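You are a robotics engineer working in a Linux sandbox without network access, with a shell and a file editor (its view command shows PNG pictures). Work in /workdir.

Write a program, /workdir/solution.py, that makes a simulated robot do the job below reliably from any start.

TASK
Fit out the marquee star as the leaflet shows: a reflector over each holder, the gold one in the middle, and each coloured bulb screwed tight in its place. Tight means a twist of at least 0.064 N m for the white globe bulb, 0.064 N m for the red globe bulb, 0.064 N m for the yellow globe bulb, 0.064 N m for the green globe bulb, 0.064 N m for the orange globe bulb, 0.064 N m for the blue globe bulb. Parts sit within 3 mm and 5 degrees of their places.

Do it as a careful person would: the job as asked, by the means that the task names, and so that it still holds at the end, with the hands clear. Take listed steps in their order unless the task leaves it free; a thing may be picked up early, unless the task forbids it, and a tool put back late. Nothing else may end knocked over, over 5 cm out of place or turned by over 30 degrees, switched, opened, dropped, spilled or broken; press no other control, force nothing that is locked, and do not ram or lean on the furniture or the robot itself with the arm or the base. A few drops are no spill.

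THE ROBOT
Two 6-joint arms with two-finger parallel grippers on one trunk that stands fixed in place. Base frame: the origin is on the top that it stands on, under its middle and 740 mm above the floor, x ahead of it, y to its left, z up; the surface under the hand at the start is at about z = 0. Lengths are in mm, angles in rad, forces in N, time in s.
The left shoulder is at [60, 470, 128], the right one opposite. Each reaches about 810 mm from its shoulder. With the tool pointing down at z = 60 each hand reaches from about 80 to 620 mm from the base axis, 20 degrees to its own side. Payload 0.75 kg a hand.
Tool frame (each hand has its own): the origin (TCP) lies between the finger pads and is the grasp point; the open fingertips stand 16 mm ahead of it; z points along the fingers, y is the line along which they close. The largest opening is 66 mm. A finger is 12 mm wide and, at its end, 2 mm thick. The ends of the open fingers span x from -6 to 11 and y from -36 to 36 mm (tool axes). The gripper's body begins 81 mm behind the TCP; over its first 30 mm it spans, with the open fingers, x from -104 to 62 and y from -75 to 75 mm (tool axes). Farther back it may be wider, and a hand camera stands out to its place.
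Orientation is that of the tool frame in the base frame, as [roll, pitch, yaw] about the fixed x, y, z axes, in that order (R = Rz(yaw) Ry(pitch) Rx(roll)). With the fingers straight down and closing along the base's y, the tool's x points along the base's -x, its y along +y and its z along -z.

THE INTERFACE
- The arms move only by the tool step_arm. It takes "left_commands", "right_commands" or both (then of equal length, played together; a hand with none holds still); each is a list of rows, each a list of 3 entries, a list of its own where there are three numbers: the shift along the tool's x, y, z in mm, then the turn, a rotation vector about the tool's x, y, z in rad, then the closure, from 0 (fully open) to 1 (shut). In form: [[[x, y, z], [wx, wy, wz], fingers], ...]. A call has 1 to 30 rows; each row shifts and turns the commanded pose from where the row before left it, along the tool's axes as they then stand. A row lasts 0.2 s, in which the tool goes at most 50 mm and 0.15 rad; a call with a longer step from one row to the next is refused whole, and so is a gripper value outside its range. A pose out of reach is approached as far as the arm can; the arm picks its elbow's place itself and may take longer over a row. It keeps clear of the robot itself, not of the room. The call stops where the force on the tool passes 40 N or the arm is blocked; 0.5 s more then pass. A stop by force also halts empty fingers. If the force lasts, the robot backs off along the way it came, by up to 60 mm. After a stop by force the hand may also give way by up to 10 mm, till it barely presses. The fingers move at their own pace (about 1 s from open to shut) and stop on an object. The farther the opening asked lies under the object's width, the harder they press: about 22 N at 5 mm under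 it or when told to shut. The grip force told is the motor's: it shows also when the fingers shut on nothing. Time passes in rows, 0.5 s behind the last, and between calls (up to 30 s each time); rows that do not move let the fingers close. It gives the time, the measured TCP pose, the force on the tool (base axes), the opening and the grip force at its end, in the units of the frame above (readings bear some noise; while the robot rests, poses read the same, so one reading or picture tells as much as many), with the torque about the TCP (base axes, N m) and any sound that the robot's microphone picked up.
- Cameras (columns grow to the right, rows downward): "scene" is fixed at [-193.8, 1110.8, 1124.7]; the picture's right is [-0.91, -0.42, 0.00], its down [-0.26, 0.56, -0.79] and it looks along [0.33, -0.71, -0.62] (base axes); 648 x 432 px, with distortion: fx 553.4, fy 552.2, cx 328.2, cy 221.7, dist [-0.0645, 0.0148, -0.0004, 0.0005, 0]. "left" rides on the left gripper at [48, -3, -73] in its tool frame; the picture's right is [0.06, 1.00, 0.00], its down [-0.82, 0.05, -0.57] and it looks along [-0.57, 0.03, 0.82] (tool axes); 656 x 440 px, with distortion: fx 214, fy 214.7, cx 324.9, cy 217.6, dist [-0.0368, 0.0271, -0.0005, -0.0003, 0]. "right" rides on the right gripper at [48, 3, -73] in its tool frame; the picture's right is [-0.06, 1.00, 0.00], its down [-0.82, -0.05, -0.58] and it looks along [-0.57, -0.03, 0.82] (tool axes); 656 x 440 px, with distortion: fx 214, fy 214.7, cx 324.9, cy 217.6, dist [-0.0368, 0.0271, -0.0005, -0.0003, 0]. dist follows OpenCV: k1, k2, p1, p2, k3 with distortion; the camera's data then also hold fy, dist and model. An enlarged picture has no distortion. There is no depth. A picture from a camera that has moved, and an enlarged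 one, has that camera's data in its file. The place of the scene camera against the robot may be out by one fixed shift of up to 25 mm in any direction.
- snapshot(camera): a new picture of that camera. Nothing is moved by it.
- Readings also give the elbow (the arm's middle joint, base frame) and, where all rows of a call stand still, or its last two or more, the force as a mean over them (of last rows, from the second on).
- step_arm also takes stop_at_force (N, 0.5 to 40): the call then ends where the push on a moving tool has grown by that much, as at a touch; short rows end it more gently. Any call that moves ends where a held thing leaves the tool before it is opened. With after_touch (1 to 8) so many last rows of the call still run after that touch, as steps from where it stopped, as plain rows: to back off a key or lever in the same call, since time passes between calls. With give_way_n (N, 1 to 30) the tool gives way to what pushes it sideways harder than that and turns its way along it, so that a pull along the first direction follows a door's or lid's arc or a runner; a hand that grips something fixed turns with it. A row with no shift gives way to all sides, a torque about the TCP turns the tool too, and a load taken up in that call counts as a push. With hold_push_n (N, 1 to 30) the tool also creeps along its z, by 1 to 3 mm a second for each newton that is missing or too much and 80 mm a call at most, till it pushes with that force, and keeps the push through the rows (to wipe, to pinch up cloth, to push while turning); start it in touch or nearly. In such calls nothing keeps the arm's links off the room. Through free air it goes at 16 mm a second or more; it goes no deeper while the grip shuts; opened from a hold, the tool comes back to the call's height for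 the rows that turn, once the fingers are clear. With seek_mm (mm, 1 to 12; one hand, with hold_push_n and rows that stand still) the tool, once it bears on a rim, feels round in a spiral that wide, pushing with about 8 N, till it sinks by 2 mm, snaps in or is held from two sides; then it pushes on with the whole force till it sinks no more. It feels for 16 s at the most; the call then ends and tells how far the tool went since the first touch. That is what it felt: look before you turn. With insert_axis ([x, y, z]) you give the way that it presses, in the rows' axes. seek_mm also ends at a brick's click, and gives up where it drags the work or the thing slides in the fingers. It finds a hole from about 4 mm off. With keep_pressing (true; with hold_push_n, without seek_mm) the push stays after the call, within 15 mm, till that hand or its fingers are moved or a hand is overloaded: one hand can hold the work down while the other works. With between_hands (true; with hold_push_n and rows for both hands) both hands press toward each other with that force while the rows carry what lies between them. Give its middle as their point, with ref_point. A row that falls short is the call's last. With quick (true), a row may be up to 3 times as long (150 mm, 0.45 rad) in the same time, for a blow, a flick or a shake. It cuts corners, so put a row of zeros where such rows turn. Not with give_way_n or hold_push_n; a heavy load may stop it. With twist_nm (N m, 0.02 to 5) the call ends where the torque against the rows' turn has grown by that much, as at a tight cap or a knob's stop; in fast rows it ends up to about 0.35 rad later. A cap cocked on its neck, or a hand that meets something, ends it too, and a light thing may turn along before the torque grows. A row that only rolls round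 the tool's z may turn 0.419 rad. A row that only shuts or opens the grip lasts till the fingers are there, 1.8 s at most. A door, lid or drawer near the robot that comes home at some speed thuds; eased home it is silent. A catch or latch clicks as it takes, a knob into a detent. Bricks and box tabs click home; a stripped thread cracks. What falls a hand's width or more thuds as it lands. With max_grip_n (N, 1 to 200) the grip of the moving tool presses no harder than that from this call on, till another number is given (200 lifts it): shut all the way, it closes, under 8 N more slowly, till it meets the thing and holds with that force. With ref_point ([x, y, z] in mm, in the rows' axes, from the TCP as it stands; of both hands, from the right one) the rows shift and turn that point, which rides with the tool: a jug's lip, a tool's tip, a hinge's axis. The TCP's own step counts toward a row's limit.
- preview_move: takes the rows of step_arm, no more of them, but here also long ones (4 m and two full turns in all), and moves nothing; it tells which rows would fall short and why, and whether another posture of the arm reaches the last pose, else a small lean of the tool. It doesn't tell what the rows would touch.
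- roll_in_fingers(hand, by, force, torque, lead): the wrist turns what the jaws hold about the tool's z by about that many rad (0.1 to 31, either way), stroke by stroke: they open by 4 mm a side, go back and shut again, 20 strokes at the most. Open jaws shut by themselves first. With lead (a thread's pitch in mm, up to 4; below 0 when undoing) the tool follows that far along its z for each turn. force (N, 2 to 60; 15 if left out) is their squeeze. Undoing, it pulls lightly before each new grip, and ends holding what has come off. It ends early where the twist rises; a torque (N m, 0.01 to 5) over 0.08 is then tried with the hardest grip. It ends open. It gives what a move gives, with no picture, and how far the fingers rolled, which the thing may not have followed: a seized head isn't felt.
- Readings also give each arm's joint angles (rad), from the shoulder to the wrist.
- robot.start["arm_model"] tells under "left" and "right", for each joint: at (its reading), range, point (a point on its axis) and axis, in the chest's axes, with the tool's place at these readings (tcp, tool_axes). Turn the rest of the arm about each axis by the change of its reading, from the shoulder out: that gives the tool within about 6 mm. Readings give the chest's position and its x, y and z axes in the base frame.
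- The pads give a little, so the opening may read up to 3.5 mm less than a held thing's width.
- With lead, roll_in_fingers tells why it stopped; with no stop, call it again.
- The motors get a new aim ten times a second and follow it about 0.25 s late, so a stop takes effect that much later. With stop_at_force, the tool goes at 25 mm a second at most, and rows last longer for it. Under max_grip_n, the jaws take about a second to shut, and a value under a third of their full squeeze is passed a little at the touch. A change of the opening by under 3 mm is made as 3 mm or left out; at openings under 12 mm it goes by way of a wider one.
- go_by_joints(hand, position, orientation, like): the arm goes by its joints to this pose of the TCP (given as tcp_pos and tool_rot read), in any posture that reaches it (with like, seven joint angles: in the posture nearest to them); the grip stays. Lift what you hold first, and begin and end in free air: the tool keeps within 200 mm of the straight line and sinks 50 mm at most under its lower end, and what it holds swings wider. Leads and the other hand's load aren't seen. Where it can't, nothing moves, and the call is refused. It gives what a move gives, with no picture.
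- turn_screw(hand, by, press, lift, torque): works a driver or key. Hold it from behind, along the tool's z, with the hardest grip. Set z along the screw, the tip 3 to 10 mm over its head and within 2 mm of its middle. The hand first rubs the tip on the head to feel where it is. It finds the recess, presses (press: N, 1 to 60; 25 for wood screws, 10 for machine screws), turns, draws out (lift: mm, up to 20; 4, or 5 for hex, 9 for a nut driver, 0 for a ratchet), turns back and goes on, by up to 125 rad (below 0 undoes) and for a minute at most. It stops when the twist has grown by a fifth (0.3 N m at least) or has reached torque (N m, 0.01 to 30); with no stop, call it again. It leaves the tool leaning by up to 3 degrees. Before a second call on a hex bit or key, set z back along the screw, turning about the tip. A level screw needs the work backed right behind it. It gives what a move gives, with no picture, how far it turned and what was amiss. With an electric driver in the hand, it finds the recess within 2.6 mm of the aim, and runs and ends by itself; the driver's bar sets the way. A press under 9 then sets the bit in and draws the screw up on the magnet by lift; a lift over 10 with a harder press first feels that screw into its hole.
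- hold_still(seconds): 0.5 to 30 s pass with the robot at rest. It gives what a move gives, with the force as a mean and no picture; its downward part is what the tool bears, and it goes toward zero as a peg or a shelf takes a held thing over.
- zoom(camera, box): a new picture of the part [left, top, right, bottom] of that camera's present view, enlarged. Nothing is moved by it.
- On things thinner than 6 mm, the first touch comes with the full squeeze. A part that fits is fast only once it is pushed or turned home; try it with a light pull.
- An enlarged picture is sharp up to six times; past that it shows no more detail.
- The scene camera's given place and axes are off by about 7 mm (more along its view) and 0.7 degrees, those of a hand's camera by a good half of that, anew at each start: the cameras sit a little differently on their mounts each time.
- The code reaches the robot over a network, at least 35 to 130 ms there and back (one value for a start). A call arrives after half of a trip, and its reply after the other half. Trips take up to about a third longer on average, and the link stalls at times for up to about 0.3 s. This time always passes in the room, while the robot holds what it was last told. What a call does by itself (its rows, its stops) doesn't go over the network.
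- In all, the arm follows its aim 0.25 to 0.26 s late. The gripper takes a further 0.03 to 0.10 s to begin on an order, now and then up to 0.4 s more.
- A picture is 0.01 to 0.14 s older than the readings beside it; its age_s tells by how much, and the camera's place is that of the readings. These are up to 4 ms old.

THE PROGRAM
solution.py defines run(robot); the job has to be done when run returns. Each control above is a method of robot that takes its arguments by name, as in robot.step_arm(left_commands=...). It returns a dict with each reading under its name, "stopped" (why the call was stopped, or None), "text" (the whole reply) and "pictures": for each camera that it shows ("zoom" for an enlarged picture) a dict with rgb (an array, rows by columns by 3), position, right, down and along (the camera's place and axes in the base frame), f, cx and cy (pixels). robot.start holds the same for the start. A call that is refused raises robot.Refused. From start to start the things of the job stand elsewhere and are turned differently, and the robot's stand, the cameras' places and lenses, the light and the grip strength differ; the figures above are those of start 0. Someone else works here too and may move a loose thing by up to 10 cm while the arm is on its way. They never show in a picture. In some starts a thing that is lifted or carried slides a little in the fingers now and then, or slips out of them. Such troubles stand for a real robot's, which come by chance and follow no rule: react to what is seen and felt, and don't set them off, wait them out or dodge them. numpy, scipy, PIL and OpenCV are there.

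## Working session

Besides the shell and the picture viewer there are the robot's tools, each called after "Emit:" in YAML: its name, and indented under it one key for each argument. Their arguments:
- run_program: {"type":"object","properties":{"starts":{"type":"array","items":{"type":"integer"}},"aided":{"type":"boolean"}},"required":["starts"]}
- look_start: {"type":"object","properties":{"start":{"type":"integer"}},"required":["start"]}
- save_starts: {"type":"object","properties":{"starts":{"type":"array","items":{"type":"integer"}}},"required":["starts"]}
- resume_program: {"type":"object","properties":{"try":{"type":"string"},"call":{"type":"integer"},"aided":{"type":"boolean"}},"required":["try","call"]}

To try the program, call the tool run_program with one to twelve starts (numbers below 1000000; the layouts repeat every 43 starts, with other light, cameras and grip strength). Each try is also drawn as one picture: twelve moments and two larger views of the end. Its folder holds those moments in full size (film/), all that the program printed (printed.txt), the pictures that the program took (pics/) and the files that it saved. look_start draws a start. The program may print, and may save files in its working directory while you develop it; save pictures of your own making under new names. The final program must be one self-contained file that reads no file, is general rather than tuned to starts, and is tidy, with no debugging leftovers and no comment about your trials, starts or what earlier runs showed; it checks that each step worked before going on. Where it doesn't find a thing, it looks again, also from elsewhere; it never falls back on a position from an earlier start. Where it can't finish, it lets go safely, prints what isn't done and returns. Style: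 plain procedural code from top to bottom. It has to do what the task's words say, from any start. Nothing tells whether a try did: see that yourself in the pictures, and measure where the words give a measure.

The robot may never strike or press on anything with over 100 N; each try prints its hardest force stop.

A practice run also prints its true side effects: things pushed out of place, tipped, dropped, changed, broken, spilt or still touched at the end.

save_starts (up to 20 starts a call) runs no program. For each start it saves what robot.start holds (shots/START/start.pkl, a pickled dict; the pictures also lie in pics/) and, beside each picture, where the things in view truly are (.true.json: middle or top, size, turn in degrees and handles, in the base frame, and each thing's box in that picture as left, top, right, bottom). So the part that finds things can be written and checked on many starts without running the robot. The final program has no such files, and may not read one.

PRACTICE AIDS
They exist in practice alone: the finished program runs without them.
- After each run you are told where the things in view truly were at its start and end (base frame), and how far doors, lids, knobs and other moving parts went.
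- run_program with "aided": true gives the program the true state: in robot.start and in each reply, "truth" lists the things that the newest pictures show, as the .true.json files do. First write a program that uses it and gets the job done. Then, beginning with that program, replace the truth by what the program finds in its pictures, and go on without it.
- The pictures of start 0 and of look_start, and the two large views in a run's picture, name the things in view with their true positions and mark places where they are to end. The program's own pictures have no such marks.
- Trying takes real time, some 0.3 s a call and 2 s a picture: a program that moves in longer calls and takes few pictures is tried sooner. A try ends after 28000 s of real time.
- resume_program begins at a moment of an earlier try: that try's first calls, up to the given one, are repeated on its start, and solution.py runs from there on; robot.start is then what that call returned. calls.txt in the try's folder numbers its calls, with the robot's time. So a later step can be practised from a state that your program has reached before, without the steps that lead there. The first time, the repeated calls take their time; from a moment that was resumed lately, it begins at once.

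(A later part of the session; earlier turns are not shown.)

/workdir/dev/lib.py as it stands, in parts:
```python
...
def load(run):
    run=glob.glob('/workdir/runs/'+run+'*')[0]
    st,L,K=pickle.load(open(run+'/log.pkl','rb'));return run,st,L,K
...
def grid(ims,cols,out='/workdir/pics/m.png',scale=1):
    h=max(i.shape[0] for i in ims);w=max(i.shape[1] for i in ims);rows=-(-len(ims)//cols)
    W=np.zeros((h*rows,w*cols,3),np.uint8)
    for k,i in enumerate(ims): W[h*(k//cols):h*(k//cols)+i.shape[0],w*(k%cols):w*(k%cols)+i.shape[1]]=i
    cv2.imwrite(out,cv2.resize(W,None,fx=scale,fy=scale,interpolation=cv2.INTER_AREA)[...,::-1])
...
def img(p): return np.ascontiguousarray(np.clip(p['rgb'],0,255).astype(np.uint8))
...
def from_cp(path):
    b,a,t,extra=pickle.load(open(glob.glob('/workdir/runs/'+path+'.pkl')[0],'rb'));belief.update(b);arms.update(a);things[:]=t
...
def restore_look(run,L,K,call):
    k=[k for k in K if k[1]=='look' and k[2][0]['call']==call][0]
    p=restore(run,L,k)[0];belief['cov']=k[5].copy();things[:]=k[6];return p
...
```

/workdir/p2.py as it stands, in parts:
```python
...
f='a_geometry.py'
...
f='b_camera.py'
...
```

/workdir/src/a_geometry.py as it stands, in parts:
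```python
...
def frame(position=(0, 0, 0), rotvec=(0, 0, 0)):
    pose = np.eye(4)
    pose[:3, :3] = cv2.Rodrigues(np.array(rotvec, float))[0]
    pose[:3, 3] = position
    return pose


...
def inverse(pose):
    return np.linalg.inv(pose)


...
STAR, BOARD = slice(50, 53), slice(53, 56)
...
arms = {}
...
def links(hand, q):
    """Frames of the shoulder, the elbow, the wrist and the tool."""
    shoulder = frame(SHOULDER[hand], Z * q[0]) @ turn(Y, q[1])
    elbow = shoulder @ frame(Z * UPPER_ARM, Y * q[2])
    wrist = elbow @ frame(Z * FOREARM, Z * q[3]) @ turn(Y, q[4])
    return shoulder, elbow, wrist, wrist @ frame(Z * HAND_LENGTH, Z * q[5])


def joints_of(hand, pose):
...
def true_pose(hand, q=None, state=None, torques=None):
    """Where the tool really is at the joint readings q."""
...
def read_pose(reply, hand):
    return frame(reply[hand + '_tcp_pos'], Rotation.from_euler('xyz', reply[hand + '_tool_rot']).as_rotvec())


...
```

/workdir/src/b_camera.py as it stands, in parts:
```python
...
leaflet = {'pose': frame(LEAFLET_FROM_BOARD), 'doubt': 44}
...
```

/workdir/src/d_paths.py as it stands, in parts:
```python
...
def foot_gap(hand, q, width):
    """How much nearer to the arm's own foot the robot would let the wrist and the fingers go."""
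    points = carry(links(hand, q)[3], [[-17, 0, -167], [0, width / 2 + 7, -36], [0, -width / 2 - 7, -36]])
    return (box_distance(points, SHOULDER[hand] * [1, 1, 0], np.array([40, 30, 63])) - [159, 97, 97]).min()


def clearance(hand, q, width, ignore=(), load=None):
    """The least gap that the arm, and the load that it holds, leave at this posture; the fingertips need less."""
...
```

```bash
cd /workdir; cat > t92.py <<'E'
exec(open('dev/lib.py').read())
run,st,L,K=load('036_start43')
out=open(run+'/out.txt').read().splitlines()
for k in K:
    if k[1]=='look' and 120<k[2][0]['call']<345:
        c=k[2][0]['call'];m=k[4]
        cnt=[l for l in out if 'look %s %d '%(k[2][0]['hand'],c) in l]
        print(c,k[2][0]['hand'],m[STAR]*[1,1,57.3],m[BOARD]*[1,1,57.3],k[2][0]['pose'][:3,3].round(),cnt[0].split('[')[-1] if cnt else '')
E
python3 t92.py
```

```text
122 left [346.5  -46.78  -0.41] [367.76 -46.7   -0.35] [346. -37. 144.] 37 61 17 22  0  0 22 51 33 50 36 60]
126 left [346.29 -46.68  -0.48] [367.77 -46.73  -0.35] [327.  95. 126.]  0  0  0  0  0  0 18 18  0  0  0  0]
131 left [346.3  -46.69  -0.48] [367.77 -46.74  -0.35] [330.  91. 109.] 0 0 0 0 0 0 8 8 0 0 0 0]
134 left [346.31 -46.69  -0.48] [367.78 -46.75  -0.35] [399.  33. 144.]  0 36  0 20  8 73 15 33  1 11  0  0]
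139 left [346.23 -46.72  -0.48] [367.77 -46.75  -0.35] [411. 329. 109.]  0  0  0  0  0  0 15 44  0  0  0  0]
146 left [346.22 -46.71  -0.48] [367.77 -46.74  -0.35] [505. 342. 127.]  0 20  0  0  0  0  0 89  1 29  8 24]
151 left [346.23 -46.71  -0.48] [367.77 -46.74  -0.35] [510. 337. 109.]  0  0  0  0  0  0  0 72  0  6  0 19]
154 left [346.23 -46.71  -0.48] [367.77 -46.74  -0.35] [404.  31. 143.] 15 24 15 36 46 58 17 32  5 14  0  0]
159 left [358.28 -80.86 -15.4 ] [367.76 -46.75  -0.35] [484. 315. 107.]  0  0  0  0  0  0  0 59  0  0  0  0]
166 left [358.28 -80.86 -15.4 ] [367.76 -46.75  -0.35] [491. 299. 136.]  2 20  0  0  0  0  9 62  0  0  0  0]
171 left [358.3  -80.79 -15.4 ] [367.76 -46.75  -0.35] [491. 299. 119.]  0  0  0  0  0  0  5 45  0  0  0  0]
174 left [358.3  -80.79 -15.4 ] [367.76 -46.75  -0.35] [262. -37. 150.] 29 42  3 14 50 66  2 56 18 30 26 66]
177 left [358.62 -79.44 -15.56] [367.82 -46.83  -0.36] [263. -35. 138.] 36 41  3 13 55 65  7 52 17 31 24 61]
180 left [358.47 -79.41 -15.62] [367.83 -46.88  -0.36] [262. -35. 139.] 38 42  3 13 55 68  8 53 17 32 24 61]
183 left [358.43 -79.44 -15.65] [367.82 -46.9   -0.36] [263. -36. 119.] 26 34  0  2 29 40  5 50 14 30 19 58]
187 left [358.34 -79.73 -15.66] [367.82 -46.92  -0.36] [263. -36. 160.] 53 65 18 28 53 76 10 58 33 66 29 68]
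191 left [358.22 -79.55 -15.66] [367.82 -46.96  -0.36] [410. 217. 137.]  0  1  0  0  0  0 27 28  0  0  0  0]
198 left [358.22 -79.53 -15.65] [367.82 -46.94  -0.36] [412. 217. 117.]  0  0  0  0  0  0 15 15  0  0  0  0]
201 left [358.22 -79.52 -15.65] [367.82 -46.93  -0.36] [371.  57. 155.] 34 64 15 39 32 58  6 33  5 12  1  8]
204 left [358.33 -79.71 -15.64] [367.92 -46.96  -0.37] [367.  59. 136.] 34 72  4 26 14 16  6 32  6 14  1  8]
208 left [358.42 -79.74 -15.66] [367.95 -46.97  -0.38] [368.  57. 135.] 40 69  1 26 14 16  6 30  5 12  1 10]
211 left [358.46 -79.74 -15.64] [367.96 -46.98  -0.38] [369.  57. 119.] 35 69  0 20  0  0  6 31  0 13  0  9]
215 left [358.58 -79.88 -15.63] [367.98 -47.    -0.38] [371.  57. 158.] 63 92 27 47 35 52  8 39  8 18  1  8]
219 left [358.64 -80.   -15.62] [368.02 -47.02  -0.39] [241. 220. 148.]  39  75  14  49  81 132   4  61   0  24   0  21]
222 left [358.64 -80.   -15.62] [368.01 -47.    -0.39] [245. 218. 149.]  36  73  16  48  76 130   5  66   0  24   0  17]
229 left [358.64 -80.   -15.63] [368.01 -46.99  -0.39] [242. 218. 129.]  8 30  9 26 15 34  0 28  0 16  0  8]
232 left [358.64 -80.   -15.63] [368.01 -47.    -0.39] [342.  40. 165.]  39  54   8  34  64 114  26  33  13  16   9  10]
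235 left [358.37 -80.03 -15.65] [367.93 -46.93  -0.38] [341.  39. 151.]  38  50  12  31  62 103  28  35  13  14   7   8]
242 left [358.34 -79.99 -15.65] [367.92 -46.94  -0.37] [342.  38. 147.] 39 49 10 30 53 99 27 31 13 14 10 10]
245 left [358.3  -79.96 -15.68] [367.92 -46.95  -0.37] [343.  37. 130.] 31 47  6 20 46 86 23 27 13 15  8 10]
249 left [358.37 -80.03 -15.73] [367.91 -46.96  -0.37] [344.  35. 169.]  51  76  28  54  68 118  30  41  16  22  17  27]
253 left [358.35 -79.9  -15.72] [367.91 -46.99  -0.37] [448. 312. 102.]  0  0  0  0  0  0 14 38  0  0  0  0]
257 left [358.34 -79.89 -15.72] [367.89 -46.98  -0.37] [194. 366. 273.]  21  60   5  57 150 248  50 160  23  92   7  92]
260 left [358.29 -79.92 -15.72] [367.94 -46.99  -0.38] [370. 363. 270.]  47  99  26  78 190 290  58 175  26  93  16  91]
262 left [358.24 -79.9  -15.69] [367.96 -46.98  -0.38] [503. 379. 262.]   8  73   8  52  50 182  85 148  17  89  15 102]
264 right [358.35 -79.93 -15.7 ] [368.1  -47.07  -0.4 ] [ 212. -388.  265.]  29  60  44  58 135 260 119 155  39  71  32  68]
266 right [358.91 -79.51 -15.58] [368.68 -46.94  -0.32] [ 363. -391.  262.]  55 114  65  78 151 290 137 167  25  67  35  72]
268 right [358.98 -79.12 -15.56] [368.73 -46.88  -0.31] [ 511. -393.  269.]  32  66  40  44  85 142 118 144  34  70  48  68]
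270 right [358.91 -78.89 -15.54] [368.62 -46.83  -0.31] [ 513. -605.  264.]  28  82  19  78 186 290  97 128  14  52  11  51]
272 right [358.9  -78.87 -15.53] [368.63 -46.84  -0.31] [ 364. -601.  264.]  29 103  18  78 186 290 122 181  56  96  56 102]
274 right [358.76 -78.99 -15.55] [368.47 -47.02  -0.33] [ 212. -598.  262.]  19  97  13  78 211 290 102 140   2  56  23  63]
276 left [358.69 -79.03 -15.55] [368.41 -47.12  -0.33] [325. 196. 105.]  0  0  0  0  0  0 34 41  0  0  0  0]
279 left [358.71 -79.08 -15.55] [368.44 -47.17  -0.34] [333. 204. 116.]  0  0  0  0  0  0 35 41  0  0  0  0]
285 left [358.72 -79.09 -15.55] [368.45 -47.18  -0.34] [333. 207.  97.]  0  0  0  0  0  0 17 24  0  0  0  0]
288 left [358.72 -79.1  -15.55] [368.45 -47.2   -0.34] [412. -17. 131.] 23 35  3 13 41 65  8 25  1 18  8 17]
291 left [358.69 -79.17 -15.58] [368.48 -47.24  -0.34] [413. -15. 119.] 17 33  0 13 39 46  9 28  3 13  0  0]
297 left [358.71 -79.2  -15.57] [368.49 -47.25  -0.34] [414. -16. 114.] 20 31  0 13 33 42  9 28  2 14  0  0]
300 left [358.75 -79.23 -15.56] [368.51 -47.27  -0.35] [414. -16.  95.]  4 16  0  9 30 34  7 31  5 21  0  0]
304 left [359.05 -79.44 -15.54] [368.53 -47.29  -0.35] [415. -16. 137.] 32 48 15 25 49 69 17 43 14 39  6 17]
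308 right [359.2  -79.46 -15.42] [368.57 -47.32  -0.35] [ 330. -111.  197.]  43  44  28  42 148 228  51  62   0   2   0   0]
311 right [359.21 -79.39 -15.33] [368.61 -47.3   -0.35] [ 300. -433.  162.]  0  0  0  0  0  0  8 38 10 35  1 25]
314 right [359.21 -79.39 -15.33] [368.61 -47.31  -0.35] [ 330. -362.  124.]  0  0  0  0  0  0  0 44  0  8  0  0]
318 right [359.21 -79.39 -15.33] [368.61 -47.31  -0.35] [ 368. -405.  134.]  0  0  0  0  0  0  1 22  6 17  1 17]
326 right [359.19 -79.4  -15.34] [368.59 -47.32  -0.35] [ 331. -109.  196.]  41  43  20  40 144 219  45  56   0   2   0   0]
329 right [359.25 -79.24 -15.3 ] [368.62 -47.31  -0.35] [ 298. -443.  164.]  0  0  0  0  0  0  6 42 25 32 24 27]
333 right [359.07 -79.42 -15.32] [368.45 -47.55  -0.37] [284. -52. 197.]  51  59  24  39 134 191  51  63   0   0   0   0]
336 right [359.06 -79.44 -15.28] [368.44 -47.57  -0.37] [ 429. -279.  198.] 13 18  1  9 18 48  6 19 15 23 16 17]
339 right [358.95 -79.39 -15.31] [368.42 -47.6   -0.38] [ 496. -330.  128.]  10  20   0  34  92 152  53  60   2  25   5  25]
344 right [358.97 -79.37 -15.31] [368.49 -47.59  -0.37] [ 498. -332.  117.]  0  0  0 18  9 19 24 43  9 28 12 30]
```

```bash
cd /workdir; awk -F'[][ ]' '$2>=128 && $2<=175' runs/036_start43/out.txt | grep -v "look\|refit" | cut -c1-170; ls runs/036_start43/film
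```

```text
[128 138] hover shift [3.9  1.69 0.61] turn 0.4
[129 139] at part tcp [369.9  165.97  29.42] miss [-0.19  1.07  0.01] F [ 0.7 -1.7  2.2] T [0.09 0.08 0.03] w 66.1 0.0 
[133 143] grip [2.14 0.03 7.03] [-26.76   0.18 -50.66] tilt 0.2
[136 148] TROUBLE fit_reflector the part does not show in the fingers
[142 157] put down tcp [369.47 252.74  26.61] miss [0.15 0.5  1.59] F [0.4 1.5 4.5] T [ 0.05  0.09 -0.09] w 45.0 6.8 
[144 160] CHECKPOINT 144 after call 144
[144 160] === fit_reflector 1
[144 160] planned left [-26.9    0.   -50.59] lean 28 66.0
[148 165] hover shift [ 1.64 -5.21  0.27] turn 0.5
[149 167] at part tcp [467.06 265.72  28.78] miss [ 0.14 -0.43  0.11] F [-3.7  1.3  1.6] T [-0.03  0.17 -0.06] w 65.9 0.0 
[153 171] grip [2.84 0.01 6.28] [-26.33  -0.07 -50.89] tilt 0.5
[155 175] star moved [ 12.05 -34.16  -0.26] [ 0 35  0 18  6 66] [15 24 15 36 46 58]
[156 175] grip [2.9  0.02 6.21] [-26.37  -0.09 -50.87] tilt 0.4
[156 175] line up [  7.87 -53.65 -19.1 ] aside 63.67
[156 175] TROUBLE fit_reflector the grip no longer serves
[162 184] put down tcp [431.34 252.05  28.39] miss [-1.74  0.83 -0.19] F [-0.4  1.3  7.8] T [ 0.03 -0.12  0.  ] w 49.7 8.8 
[164 187] CHECKPOINT 164 after call 164
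[164 187] === fit_reflector 4
[164 187] planned left [-19.6    0.   -53.84] lean 20 66.0
[168 193] hover shift [-0.43 -0.29  0.82] turn 0.1
[169 194] at part tcp [431.15 252.13  28.68] miss [-0.24 -0.38  0.54] F [ 1.5 -0.4  2. ] T [ 0.06  0.14 -0.06] w 65.5 0.0 
[173 198] grip [2.26 0.03 4.74] [-19.64  -0.2  -53.82] tilt 0.1
00_0s.png
01_39s.png
02_99s.png
03_148s.png
04_207s.png
05_317s.png
06_443s.png
07_678s.png
08_793s.png
09_929s.png
10_1148s.png
11_1341s.png
```

```bash
cd /workdir; cat > t93.py <<'E'
exec(open('dev/lib.py').read())
run,st,L,K=load('036_start43')
for i in range(128,140):
    n,a,r=L[i][:3]
    if n!='step_arm': print(i,n);continue
    print(i,len(a['left_commands']),r['time'],np.array(r['left_tcp_pos']),np.array(r['left_ft_force']),r['left_grip_width'],r.get('sound'),'aim',L[i][3]['left'],'q',joints_of('left',read_pose(r,'left')))
P=links('left',L[133][3]['left'])[3]
p=restore_look(run,L,K,131)
for row in L[133][1]['left_commands']:
    P=P@frame(row[0],row[1]);q=joints_of('left',P);print(P[:3,3].round(),true_pose('left',q)[:3,3].round(),q)
ims=[img(restore_look(run,L,K,c)) for c in (131,134,154)]
ims+=[cv2.imread(run+'/film/'+f)[...,::-1] for f in ('02_99s.png','03_148s.png','04_207s.png')]
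grid(ims,3,scale=.85)
E
python3 t93.py
```

```text
128 4 139.2 [370.7 165.   34.8] [ 0.7 -1.7  2.2] 66.1 None aim [-0.96  0.67  1.28  0.41  1.43 -2.15] q [-0.96  0.73  1.33  0.42  1.33 -2.19]
129 1 141.1 [371.1 165.9  33.6] [ 0.6 -1.1  5.2] 49.7 None aim [-0.96  0.73  1.32  0.42  1.33 -2.19] q [-0.96  0.74  1.33  0.42  1.33 -2.19]
130 3 142.7 [372.4 164.1  59.5] [ 1.6 -1.9 -3.6] 49.7 None aim [-0.96  0.73  1.32  0.42  1.33 -2.19] q [-0.96  0.7   1.29  0.42  1.39 -2.15]
131 snapshot
132 zoom
133 23 148.3 [431.9 -46.1  99.1] [-7.3  7.6 -0.5] 45.9 None aim [-0.96  0.66  1.28  0.42  1.4  -2.15] q [-0.89  0.94  0.75 -0.22  0.98  0.43]
134 snapshot
135 zoom
136 1 150.0 [432.7 -46.9  99.6] [0.  0.1 1.6] 45.9 None aim [-0.89  0.93  0.73 -0.22  0.99  0.43] q [-0.89  0.94  0.75 -0.22  0.98  0.43]
137 2 151.0 [432.3 -46.4 120.6] [-0.5 -0.3 -2.8] 45.9 None aim [-0.89  0.93  0.73 -0.22  0.99  0.43] q [-0.89  0.93  0.7  -0.21  1.05  0.41]
138 15 155.1 [375.5 256.2  62.4] [ 1.5 -0.2  1.9] 45.9 None aim [-0.89  0.88  0.67 -0.21  1.05  0.41] q [-0.34  0.44  1.72 -0.56  1.12  2.02]
139 snapshot
[377. 150.  63.] [375. 151.  65.] [-0.96  0.71  1.25  0.39  1.37 -2.04]
[378. 141.  61.] [377. 141.  64.] [-0.95  0.72  1.23  0.36  1.36 -1.93]
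[380. 131.  61.] [379. 132.  63.] [-0.95  0.73  1.2   0.34  1.34 -1.82]
[383. 122.  60.] [380. 122.  62.] [-0.95  0.74  1.18  0.31  1.32 -1.7 ]
[385. 112.  60.] [382. 113.  61.] [-0.95  0.75  1.16  0.28  1.3  -1.59]
[387. 102.  60.] [385. 103.  61.] [-0.94  0.76  1.13  0.25  1.29 -1.48]
[389.  93.  60.] [387.  93.  61.] [-0.94  0.77  1.11  0.23  1.27 -1.37]
[391.  83.  61.] [389.  83.  62.] [-0.94  0.78  1.09  0.2   1.25 -1.25]
[394.  73.  62.] [391.  74.  63.] [-0.93  0.79  1.06  0.17  1.23 -1.14]
[396.  64.  63.] [393.  64.  64.] [-0.93  0.8   1.04  0.14  1.22 -1.03]
[399.  54.  65.] [396.  55.  65.] [-0.93  0.81  1.01  0.11  1.2  -0.92]
[402.  45.  67.] [398.  45.  67.] [-0.92  0.82  0.99  0.09  1.18 -0.81]
[404.  35.  70.] [401.  36.  69.] [-0.92  0.83  0.97  0.06  1.16 -0.69]
[407.  26.  72.] [403.  26.  71.] [-0.92  0.84  0.94  0.03  1.14 -0.58]
[410.  17.  75.] [406.  17.  74.] [-0.91  0.85  0.92  0.    1.13 -0.47]
[413.   8.  79.] [408.   8.  77.] [-0.91  0.86  0.89 -0.02  1.11 -0.36]
[416.  -1.  82.] [411.  -1.  81.] [-0.91  0.87  0.87 -0.05  1.09 -0.24]
[419. -10.  86.] [414. -10.  84.] [-0.91  0.88  0.85 -0.08  1.07 -0.13]
[422. -18.  90.] [417. -18.  88.] [-0.9   0.89  0.82 -0.11  1.06 -0.02]
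[425. -26.  95.] [420. -27.  93.] [-0.9   0.9   0.8  -0.14  1.04  0.09]
[428. -34. 100.] [423. -35.  97.] [-0.9   0.91  0.78 -0.16  1.02  0.2 ]
[431. -42. 105.] [426. -43. 102.] [-0.89  0.92  0.75 -0.19  1.    0.32]
[434. -50. 110.] [429. -51. 107.] [-0.89  0.93  0.73 -0.22  0.99  0.43]
```

View /workdir/pics/m.png

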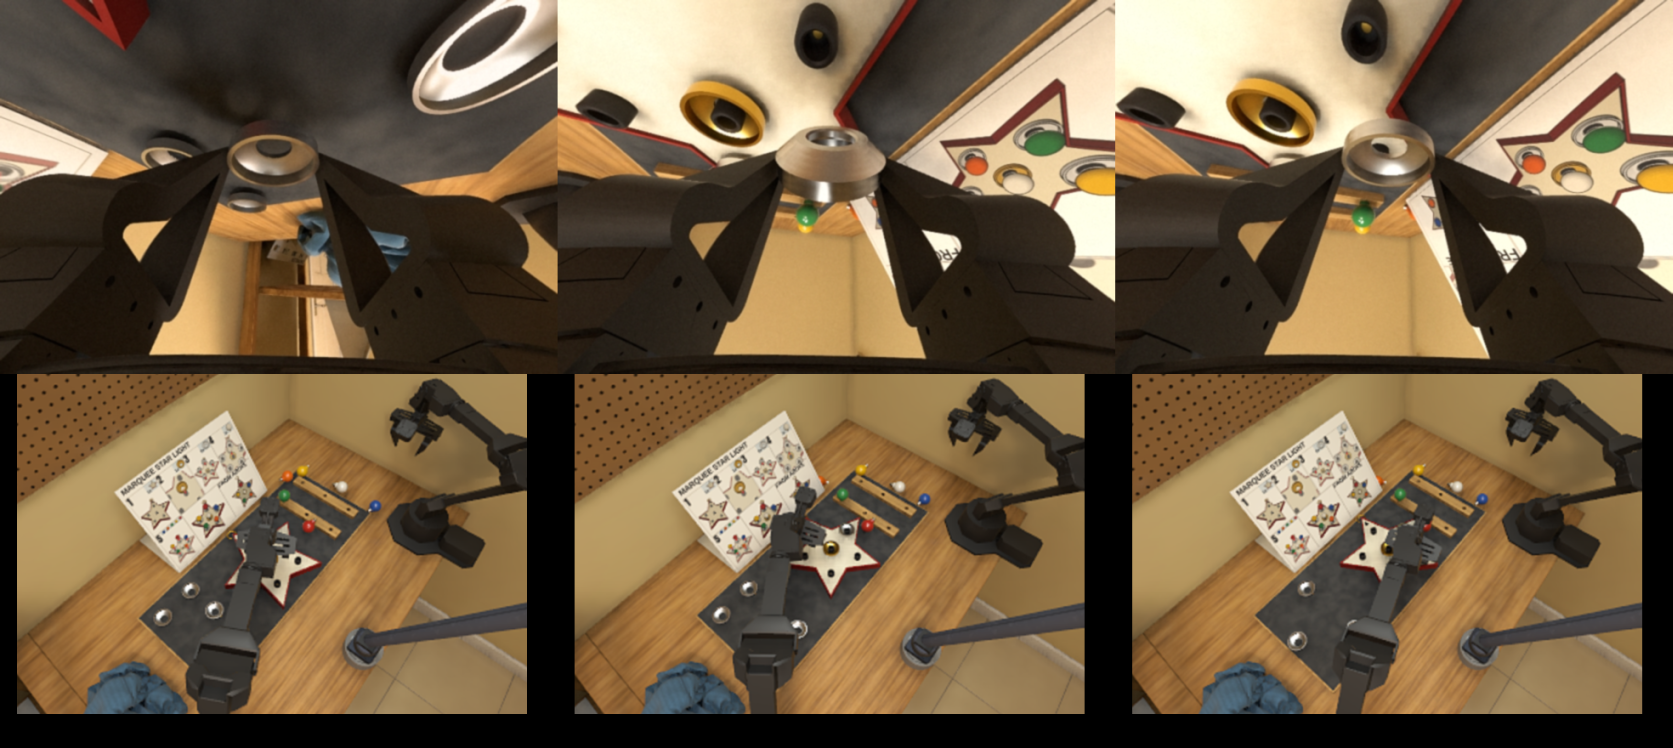

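```bash
cd /workdir; ls runs/036_start43/*.pkl | head -20 | tr '\n' ' '; grep -n "leaflet\|spotted s\|spotted g" runs/036_start43/out.txt | head -9; awk -F'[][ ]' '$2>=122 && $2<=133' runs/036_start43/out.txt | cut -c1-150; cat > t94.py <<'E'
exec(open('dev/lib.py').read())
run,st,L,K=load('036_start43')
cps=sorted(int(f.split('_')[-1][:-4]) for f in glob.glob(run+'/cp_*.pkl'))
from_cp('036_start43/cp_%d'%max(c for c in cps if c<131))
leaflet.update(pose=frame([176,-16,0]),doubt=5)
p=restore_look(run,L,K,131)
for t in things: print(t['kind'],t['colour'],t['pose'][:3,3],t['seat'] is not None,'grip' in t)
held=[t for t in things if 'grip' in t][0];k=[k for k in K if k[1]=='held' and k[2][0]['call']==132][0]
arms['left'].update(q=p['q'],width=49.7,held=held);held['pose']=k[-1];held['grip']=inverse(true_pose('left'))@k[-1]
goal=joints_of('left',links('left',L[134][3]['left'])[3]);goal=joints_of('left',read_pose(L[133][2],'left'))
for q in np.linspace(p['q'],goal,12): print(true_pose('left',q)[:3,3].round(),'%.1f %.1f'%(clearance('left',q,49.7,load=held),clearance('left',q,49.7,[held])),'foot %.0f'%foot_gap('left',q,49.7))
E
python3 t94.py
```

```text
runs/036_start43/cp_1002.pkl runs/036_start43/cp_1165.pkl runs/036_start43/cp_124.pkl runs/036_start43/cp_144.pkl runs/036_start43/cp_164.pkl runs/036_start43/cp_189.pkl runs/036_start43/cp_217.pkl runs/036_start43/cp_251.pkl runs/036_start43/cp_256.pkl runs/036_start43/cp_306.pkl runs/036_start43/cp_324.pkl runs/036_start43/cp_332.pkl runs/036_start43/cp_456.pkl runs/036_start43/cp_591.pkl runs/036_start43/cp_735.pkl runs/036_start43/cp_856.pkl runs/036_start43/cp_93.pkl runs/036_start43/log.pkl 11:[25 32] spotted silver
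13:[26 32] spotted silver
15:[27 32] spotted silver
26:[37 39] spotted silver
28:[38 39] spotted silver
40:[49 45] spotted gold
53:[61 61] leaflet [  2.65 -16.87   0.77] 70 157 [ 69 142]
57:[61 61] spotted green [ 462.43 -263.12   55.  ] 0.81
257:[259 280] spotted silver
[123 126] look left 122 [37 61 17 22  0  0 22 51 33 50 36 60]
[124 126] refit 123 [114 138] 2
[124 126] seated 5 [-0.48 -0.42  1.52] 0.2
[124 126] CHECKPOINT 124 after call 124
[124 126] === fit_reflector 1
[124 126] planned left [-26.9    0.   -50.59] lean 28 66.0
[127 138] look left 126 [ 0  0  0  0  0  0 18 18  0  0  0  0]
[128 138] refit 127 [132 138] 2
[128 138] hover shift [3.9  1.69 0.61] turn 0.4
[129 139] at part tcp [369.9  165.97  29.42] miss [-0.19  1.07  0.01] F [ 0.7 -1.7  2.2] T [0.09 0.08 0.03] w 66.1 0.0 
[132 143] look left 131 [0 0 0 0 0 0 8 8 0 0 0 0]
[133 143] refit 132 [ 99 110] 2
[133 143] grip [2.14 0.03 7.03] [-26.76   0.18 -50.66] tilt 0.2
reflector silver [274.6  166.85  28.55] False False
reflector silver [465.56 270.5   28.62] False False
reflector silver [372.   165.99  54.18] False True
reflector silver [460.76 164.23  28.4 ] False False
bulb white [369.27 197.46  68.  ] False False
bulb red [ 330.7  -218.31   31.  ] False False
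bulb yellow [ 489.54 -407.29   31.  ] False False
bulb green [ 462.43 -263.12   55.  ] False False
bulb orange [ 517.89 -351.46   31.  ] False False
bulb blue [ 209.35 -437.56   20.  ] False False
reflector gold [346.3  -46.69  53.2 ] True False
reflector silver [ 370.92 -124.7    53.2 ] True False
[371. 164.  62.] -14.3 6.1 foot 267
[375. 145.  58.] 7.3 14.8 foot 281
[378. 125.  56.] 10.8 10.8 foot 297
[382. 105.  55.] 0.3 4.3 foot 314
[387.  85.  55.] -3.8 5.5 foot 330
[392.  64.  57.] -7.7 4.9 foot 342
[397.  45.  60.] -6.4 7.7 foot 354
[402.  25.  65.] -1.6 12.0 foot 365
[408.   6.  71.] 5.2 21.1 foot 375
[414. -12.  78.] 7.6 27.7 foot 384
[420. -30.  87.] 7.8 32.4 foot 393
[426. -47.  97.] 25.1 36.0 foot 400
```

```bash
cd /workdir && wc -l src/*.py && cat src/d_paths.py
```

```text
  382 src/a_geometry.py
  435 src/b_camera.py
  271 src/c_things.py
  188 src/d_paths.py
  169 src/e_search.py
  332 src/f_handling.py
  273 src/g_bulbs.py
   79 src/h_main.py
 2129 total


# ---------------------------------------------------------------- keeping clear

def box_points(low, high, spacing=16):
    axes = [np.linspace(a, b, int((b - a) / spacing) + 2) for a, b in zip(low, high)]
    points = np.stack(np.meshgrid(*axes), -1).reshape(-1, 3)
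    return points[((points == low) | (points == high)).sum(1) >= 2]


# The gripper in the tool frame: its rail, its camera and the box opposite; and one finger, with y from its pad.
GRIPPER_BODY = np.vstack([box_points([-25, -75, -111], [25, 75, -72]), box_points([25, -12, -110], [62, 12, -68]),
                          box_points([-110, -25, -135], [-25, 25, -81])])
FINGER_BODY = np.array([[-2, 0, 16], [9, 0, 17], [-2, 3, 16], [9, 3, 16], [-8, 2, 2], [12, 2, 2],
                        [-5, 9, 2], [11, 9, 2], [-12, 3, -11], [17, 3, -11], [-8, 15, -11], [14, 15, -11],
                        [-21, 5, -35], [25, 5, -35], [-12, 26, -35], [15, 26, -35], [-22, 36, -58], [22, 36, -58]])


def arm_balls(hand, q):
    """Centres and radii of balls that cover the elbow, the forearm and the wrist."""
    shoulder, elbow, wrist, tool = links(hand, q)
    centres = [carry(shoulder, [-70, 0, 294]), np.linspace(elbow[:3, 3], wrist[:3, 3], 6),
               np.linspace(wrist[:3, 3], carry(tool, -Z * 125), 3)]
    return np.vstack(centres), 40.0


def gripper_points(width):
    finger = FINGER_BODY + Y * width / 2
    return np.vstack([GRIPPER_BODY, finger, finger * [1, -1, 1]])


def box_distance(points, middle, half):
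    outside = np.abs(points - middle) - half
    return norm(np.maximum(outside, 0)) + np.minimum(outside.max(-1), 0)


def upright_distance(sideways, above):
    return np.hypot(np.maximum(sideways, 0), np.maximum(above, 0)) + np.minimum(np.maximum(sideways, above), 0)


def star_distance(points):
    """Sideways distance from the star's body, for points in its frame."""
    angle = np.abs((np.arctan2(points[..., 1], points[..., 0]) + 36 * DEG) % (72 * DEG) - 36 * DEG)
    folded = heading(angle) * norm(points[..., :2])[..., None] - STAR_CORNERS[0]
    side = STAR_CORNERS[1] - STAR_CORNERS[0]
    beside = folded - side * np.clip(folded @ side / (side @ side), 0, 1)[..., None]
    return norm(beside) * np.sign(beside @ np.cross(side, Z)) - 5


def leaflet_distance(points):
    """How far points in the board's frame are from the leaflet and the room behind it."""
    local = carry(inverse(leaflet['pose']), points)
    front = unit(np.cross(LEAFLET_CORNERS[1] - LEAFLET_CORNERS[0], Y))
    return upright_distance(np.abs(local[..., 1]) - LEAFLET_CORNERS[2, 1] - leaflet['doubt'], local @ front - 5)


def thing_distance(thing, points):
    """How far points are from a part; the hand comes from above, so the room under a globe counts as solid."""
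    local = carry(inverse(thing['pose']), points)
    radius, height = norm(local[..., :2]), local[..., 2]
    if thing['kind'] == 'bulb':
        from_globe = norm(np.maximum(points - thing['pose'][:3, 3], [-np.inf, -np.inf, 0])) - GLOBE
        return np.minimum(from_globe, upright_distance(radius - 8, np.abs(height + 25) - 10.5))
    return upright_distance(radius - RIM_OUTER, np.abs(height + BOWL_DEPTH / 2) - BOWL_DEPTH / 2)


def scene_distance(points, ignore=()):
    """How far points are from the table, all on it and the walls; the room left of the board counts as solid."""
    on_board, on_star = carry(inverse(placed(BOARD)), points), carry(inverse(placed(STAR)), points)
    height, beside_star = points[..., 2], star_distance(on_star)
    distances = [height, box_distance(on_board, 0, MAT_HALF + [6, 6, MAT_Z]),
                 upright_distance(beside_star, height - FACE_Z),
                 upright_distance(np.abs(beside_star + 2.5) - 2.5, height - RIM_Z),
                 upright_distance(norm((on_star[..., None, :] - HOLDERS)[..., :2]).min(-1) - HOLDER_RADIUS,
                                  height - HOLDER_Z),
                 upright_distance(norm((on_star - HANGER)[..., :2]) - 18, height - 32),
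                 leaflet_distance(on_board), upright_distance(430 - on_board[..., 1], height - 95),
                 on_board[..., 1] + 597, 377 - on_board[..., 0], norm(points[..., :2]) - 70]
    distances += [upright_distance(norm((points - shoulder)[..., :2]) - radius, height - top)
                  for shoulder in SHOULDER.values() for radius, top in ((108, 25), (55, 170))]
    distances += [box_distance(on_board, rack, RACK_HALF + Z * RACK_Z) for rack in RACKS]
    distances += [thing_distance(thing, points) for thing in things if not any(thing is other for other in ignore)]
    return np.min(distances, 0)


def foot_gap(hand, q, width):
    """How much nearer to the arm's own foot the robot would let the wrist and the fingers go."""
    points = carry(links(hand, q)[3], [[-17, 0, -167], [0, width / 2 + 7, -36], [0, -width / 2 - 7, -36]])
    return (box_distance(points, SHOULDER[hand] * [1, 1, 0], np.array([40, 30, 63])) - [159, 97, 97]).min()


def clearance(hand, q, width, ignore=(), load=None):
    """The least gap that the arm, and the load that it holds, leave at this posture; the fingertips need less."""
    tool = true_pose(hand, q)
    points = gripper_points(width)
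    credit = np.interp(points[:, 2], [-35, 2, 16], [0, 4, 7])
    if load is not None:
        points = np.vstack([points] + [carry(load['grip'], cloud[::3]) for cloud in body_of(load)])
    points = carry(tool, points)
    centres, radius = arm_balls(hand, q)
    other = other_hand(hand)
    others = np.vstack([arm_balls(other, arms[other]['q'])[0], carry(true_pose(other), gripper_points(OPEN)[::4])])
    gaps = scene_distance(np.vstack([points, centres]), (*ignore, load))
    gaps[:len(credit)] += credit
    gaps[len(points):] -= radius
    between = norm(np.vstack([points[::3], centres])[:, None] - others).min() - 2 * radius
    return min(gaps.min(), between, foot_gap(hand, q, width))


def travel(robot, hand, pose, margin=15):
    """Goes to a pose through free air, over what is in the way or round it toward the middle of the table."""
    arm = arms[hand]
    if arm['adrift']:
        anchor(robot, hand)
    start, goal = arm['q'], readings_for(hand, pose)

    def gap(q):
        return clearance(hand, q, arm['width'], load=arm['held'])

    needed = min(margin, gap(start) - 1, gap(goal) - 1)
    ways = []
    for rise, inward in ((0, 0), (0.08, 0), (0.16, 0), (0.26, 0), (0.38, 0), (0.16, 0.25), (0.3, 0.5)):
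        lift = np.array([-inward * SIDE[hand], -rise, 0, 0, 0, 0])
        way = [start + lift, goal + lift, goal] if rise else [goal]
        least = min(gap(q) for a, b in zip([start] + way, way) for q in pieces(hand, a, b, 25))
        ways.append((least, way))
        if least >= needed:
            break
    drive(robot, hand, max(ways, key=lambda entry: entry[0])[1])
    if np.abs(goal - arm['q']).max() > 0.03:
        say('arrived off', (goal - arm['q']) * 1e3)  # DEV
        anchor(robot, hand)
        drive(robot, hand, [goal])


def choose_pose(hand, candidates, width, ignore=(), least=8, room=0.05):
    """Of (cost, pose) pairs, the cheapest that leaves this much gap and joint room; else the pose is None."""
    rated = []
    for cost, pose in candidates:
        q = readings_for(hand, pose)
        if joint_room(q) > room:
            cost += sum(np.exp(-(np.abs(q - there).sum() / 0.6) ** 2) for which, there in setbacks if which == hand)
            rated.append((cost + 3 * max(0.4 - joint_room(q), 0) + 0.03 * np.abs(q - arms[hand]['q']).sum(), q, pose))
    best = (np.inf, None)
    for cost, q, pose in sorted(rated, key=lambda entry: entry[0]):
        if cost >= best[0]:
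            break
        gap = clearance(hand, q, width, ignore)
        cost += 0.12 * max(max(least, 8) + 6 - gap, 0)
        if gap > least and cost < best[0]:
            best = (cost, pose)
    return best


def outward(hand, point):
    return np.arctan2(*(point - SHOULDER[hand])[1::-1])


def viewpoint(hand, point, distance, facing=None, dip=0.0):
    """A pose from which the camera, facing that way and dipped by so much, sees a point ahead of the fingers."""
    out = outward(hand, point)
    facing = out if facing is None else facing
    leans = [(out, lean * DEG) for lean in (0, 10, -10, 20, 30, 45)]
    leans += [(out + side * DEG, lean * DEG) for side in (70, -70) for lean in (22, 36)]
    return choose_pose(hand, [
        (abs(lean) * 2 + abs(way - out) / 2 + abs(roll) + extra / 40,
         tool_pose(point, way, lean) @ turn(Z, way - facing + roll) @ turn(Y, -dip) @ frame(-Z * (distance + extra)))
        for way, lean in leans for roll in (0, 0.6, -0.6, 1.2, -1.2) for extra in (0, 30, 60)], OPEN, least=14)[1]


def look(robot, hand, point=None, radius=45):
    """Takes a picture, and an enlarged one of a point; corrects the estimate by them."""
    pictures = [snap(robot, hand)]
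    held = arms[hand]['held']
    if held is not None:
        held['pose'] = true_pose(hand) @ held['grip']
    kl(pictures[0])  # DEV
    locate(pictures[0])  # FINAL
    counts = locate(pictures[0])  # DEV
    say('look', hand, pictures[0].get('call'), counts.ravel())  # DEV
    for thing in things:
        if thing['seat'] is not None:
            thing['pose'] = placed(STAR) @ thing['seat']
    if held is not None:
        held['pose'] = true_pose(hand) @ held['grip']
    if point is not None:
        pictures.append(enlarge(robot, pictures[0], point, radius))
    return pictures
```

```bash
cd /workdir && cat src/e_search.py && cat t94.py
```

```text
# ---------------------------------------------------------------- looking round

# High places from which a hand looks across the table: x, y toward its own side, and its turn toward the other side.
LOOKOUTS = [(280, 230, 20), (340, 130, 55), (340, 50, 90), (260, 30, 60), (420, 60, 110), (300, -20, 75),
            (380, 200, 0), (220, 120, 40)]
PARKING = (270, 345, 30)
# Places of the board from above which all the parts show, and further ones for a part that has gone astray.
STATIONS = [(-175, 360), (0, 360), (175, 360), (-150, -300), (0, -300), (150, -300),
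            (150, -510), (0, -510), (-150, -510)]
MORE_STATIONS = [(-190, 240), (-60, 240), (100, 260), (60, 110), (-80, 110), (-190, 60), (-190, -100), (-60, -90),
                 (70, -100), (90, -200), (-90, -200), (-200, -260), (-80, -410), (80, -410), (210, -400)]
# The colours and places of bulbs that a closer look did not find.
sought_in_vain = []


def lookout(hand, x, y, turned):
    position = np.array([x, y * SIDE[hand], 225])
    yaw = outward(hand, position)
    return tool_pose(position, yaw, 8 * DEG) @ turn(Z, yaw + SIDE[hand] * turned * DEG)


def park(robot, hand):
    """Takes a hand up and to its own side."""
    travel(robot, hand, lookout(hand, *PARKING))


def use(robot, hand):
    """Gets the other hand out of this one's way."""
    require(arms[hand]['held'] is None, 'the hand is not free')
    other = other_hand(hand)
    if SIDE[other] * true_pose(other)[1, 3] < 250 or true_pose(other)[2, 3] < 150:
        park(robot, other)


def find_star(robot, hand):
    """Looks across the table until the camera's mount and the star are found; returns the pictures."""
    pictures, mounted = [], False
    for place in LOOKOUTS:
        drive(robot, hand, [readings_for(hand, lookout(hand, *place))])
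        pictures.append(snap(robot, hand))
        mounted = mounted or (len(pictures) >= 3 and calibrate_mount(hand, pictures))
        if mounted and catch_star(pictures[-1]) and (hand == 'right' or find_hanger(pictures[-1])):
            park(robot, hand)
            return pictures
    raise RuntimeError('the star was not found')


def get_bearings(robot):
    """Finds where each camera sits, and from the star how far each arm's readings are out."""
    forget_bearings()
    for hand in HANDS:
        drive(robot, hand, [readings_for(hand, lookout(hand, *PARKING))])
    pictures = find_star(robot, 'left') + find_star(robot, 'right')
    for picture in pictures[::-1] + pictures:
        picture['pose'] = camera_pose(picture)
        belief.update(fit_landmarks(picture, belief['mean'], 0.1, (9, 4))[0])
    say('bearings', belief['mean'][STAR], belief['mean'][BOARD], belief['mean'][[0, 25]] / DEG)  # DEV


def table_grid(cell, height):
    """Points of the table round the board."""
    x, y = np.mgrid[-300:300:cell, -600:520:cell]
    return carry(placed(BOARD), np.dstack([x, y, np.full(x.shape, height)]))


def steepness(picture, points):
    """A weight for how squarely from above a picture sees each point."""
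    sight = picture['pose'][:3, 3] - points
    return (sight[..., 2] / norm(sight)) ** 4


def parts(kind, colour=None):
    return [thing for thing in things if thing['kind'] == kind and colour in (None, thing['colour'])]


def forget(thing):
    things[:] = [other for other in things if other is not thing]


def ring_places(picture):
    """Places where edges run round in rings of a reflector's size, the clearest first."""
    cell = 1.5
    ground = table_grid(cell, 22.0)
    ground[star_distance(carry(inverse(placed(STAR)), ground)) < 5, 2] = FACE_Z + BOWL_DEPTH
    rows, columns = np.mgrid[-18:19, -18:19] * cell
    radius, doubled = np.hypot(rows, columns), 2 * np.arctan2(rows, columns)
    ring = ((radius > 7) & (radius < 27)) / np.maximum(radius, 1)
    ring = np.float32(ring / ring.sum())
    pixels = project(picture, ground)
    seen = in_view(without_things(picture, things), pixels)
    edges = grain(sample(picture['rgb'], pixels), seen, 0.8)
    score = (cv2.filter2D(edges[..., 0], -1, ring * np.cos(doubled))
             + cv2.filter2D(edges[..., 1], -1, ring * np.sin(doubled)))
    peaks = (score == ndimage.maximum_filter(score, 21)) & (score > 0.13) & (steepness(picture, ground) > 0.1)
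    say('rings', np.sort(score[peaks])[::-1])  # DEV
    return ground[peaks][np.argsort(-score[peaks])]


def metal_of(picture, pose):
    """A gold reflector shows far less blue, against its red, than a silver one that mirrors the wood."""
    pixels = project(picture, carry(pose, np.vstack([RING * 23.7, RING * 20 - Z * 8.5, RING * 16 - Z * 10.5])))
    red, _, blue = sample(picture['rgb'], pixels)[in_view(picture, pixels)].T + 3
    return 'gold' if np.percentile(blue / red, 10) < 0.29 else 'silver'


def is_vacant(point):
    return all(norm(thing['pose'][:3, 3] - point) > 22 for thing in things)


def spot_reflectors(robot, picture):
    """Adds the loose reflectors that the picture just taken shows, each checked in an enlarged one."""
    for place in ring_places(picture)[:10]:
        if len(parts('reflector')) < len(HOLDERS) and is_vacant(place):
            close_up = enlarge(robot, picture, place, 45)
            pose, share = search_reflector(close_up, place, 16)
            kp('ring', [picture, close_up], place, pose, share); say('ring', close_up['call'], place, pose[:3, 3], 'tilt %.0f share %.2f' % (tilt_of(pose) / DEG, share))  # DEV
            if share > 0.65 and is_vacant(pose[:3, 3]):
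                things.append({'kind': 'reflector', 'colour': metal_of(close_up, pose), 'pose': pose, 'seat': None})
                say('spotted', things[-1]['colour'])  # DEV


def spot_globe(pictures, colour):
    """The place that looks most like a globe of that colour in all pictures; None if there is none."""
    centres = np.vstack([table_grid(4.0, height).reshape(-1, 3) for height in (20.0, 31.0, 43.0, 55.0, 68.0, 81.0)])
    pixels = [project(picture, centres) for picture in pictures]
    tinted = np.any([has_tint(sample(picture['rgb'], at), colour) & in_view(picture, at)
                     for picture, at in zip(pictures, pixels)], 0)
    centres = centres[tinted & (scene_distance(centres, things) > 12)]
    if not len(centres):
        return None
    likeness = np.array([globe_likeness(picture, colour, centres) for picture in pictures])
    weights = np.array([steepness(picture, centres) for picture in pictures]) * np.isfinite(likeness)
    score = np.nansum(likeness * weights, 0) / (weights.sum(0) + 0.05)
    misses = sum(norm(centres - place) < 30 for which, place in sought_in_vain if which == colour)
    say('spotted', colour, centres[score.argmax()], '%.2f' % score.max())  # DEV
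    return centres[np.where(score > 0.3, score - 0.3 * misses, -np.inf).argmax()] if score.max() > 0.3 else None


def survey(robot, stations):
    """Looks straight down on these places of the board, each hand on its side, and takes stock of the loose parts."""
    pictures = []
    things[:] = [thing for thing in things if thing['seat'] is not None]
    for hand in HANDS:
        use(robot, hand)
        for x, y in stations:
            if (y > 0) == (hand == 'left'):
                pose = viewpoint(hand, carry(placed(BOARD), [x, y, 20]), 170, -SIDE[hand] * np.pi / 2)
                if pose is not None:
                    travel(robot, hand, pose)
                    pictures += look(robot, hand)
                    spot_reflectors(robot, pictures[-1])
    find_leaflet(pictures)
    for colour in COLOURS:
        centre = None if parts('bulb', colour) else spot_globe(pictures, colour)
        if centre is not None:
            things.append({'kind': 'bulb', 'colour': colour, 'pose': frame(centre), 'seat': None})


def loose_parts(robot, kind, colour):
    """The loose parts of that kind and colour; if none is known, the table is searched."""
    for stations in ([], STATIONS, STATIONS + MORE_STATIONS):
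        if stations:
            survey(robot, stations)
        found = [thing for thing in parts(kind, colour) if thing['seat'] is None]
        if found:
            return found
    raise RuntimeError('no %s %s was found' % (colour, kind))
exec(open('dev/lib.py').read())
run,st,L,K=load('036_start43')
cps=sorted(int(f.split('_')[-1][:-4]) for f in glob.glob(run+'/cp_*.pkl'))
from_cp('036_start43/cp_%d'%max(c for c in cps if c<131))
leaflet.update(pose=frame([176,-16,0]),doubt=5)
p=restore_look(run,L,K,131)
for t in things: print(t['kind'],t['colour'],t['pose'][:3,3],t['seat'] is not None,'grip' in t)
held=[t for t in things if 'grip' in t][0];k=[k for k in K if k[1]=='held' and k[2][0]['call']==132][0]
arms['left'].update(q=p['q'],width=49.7,held=held);held['pose']=k[-1];held['grip']=inverse(true_pose('left'))@k[-1]
goal=joints_of('left',links('left',L[134][3]['left'])[3]);goal=joints_of('left',read_pose(L[133][2],'left'))
for q in np.linspace(p['q'],goal,12): print(true_pose('left',q)[:3,3].round(),'%.1f %.1f'%(clearance('left',q,49.7,load=held),clearance('left',q,49.7,[held])),'foot %.0f'%foot_gap('left',q,49.7))
```

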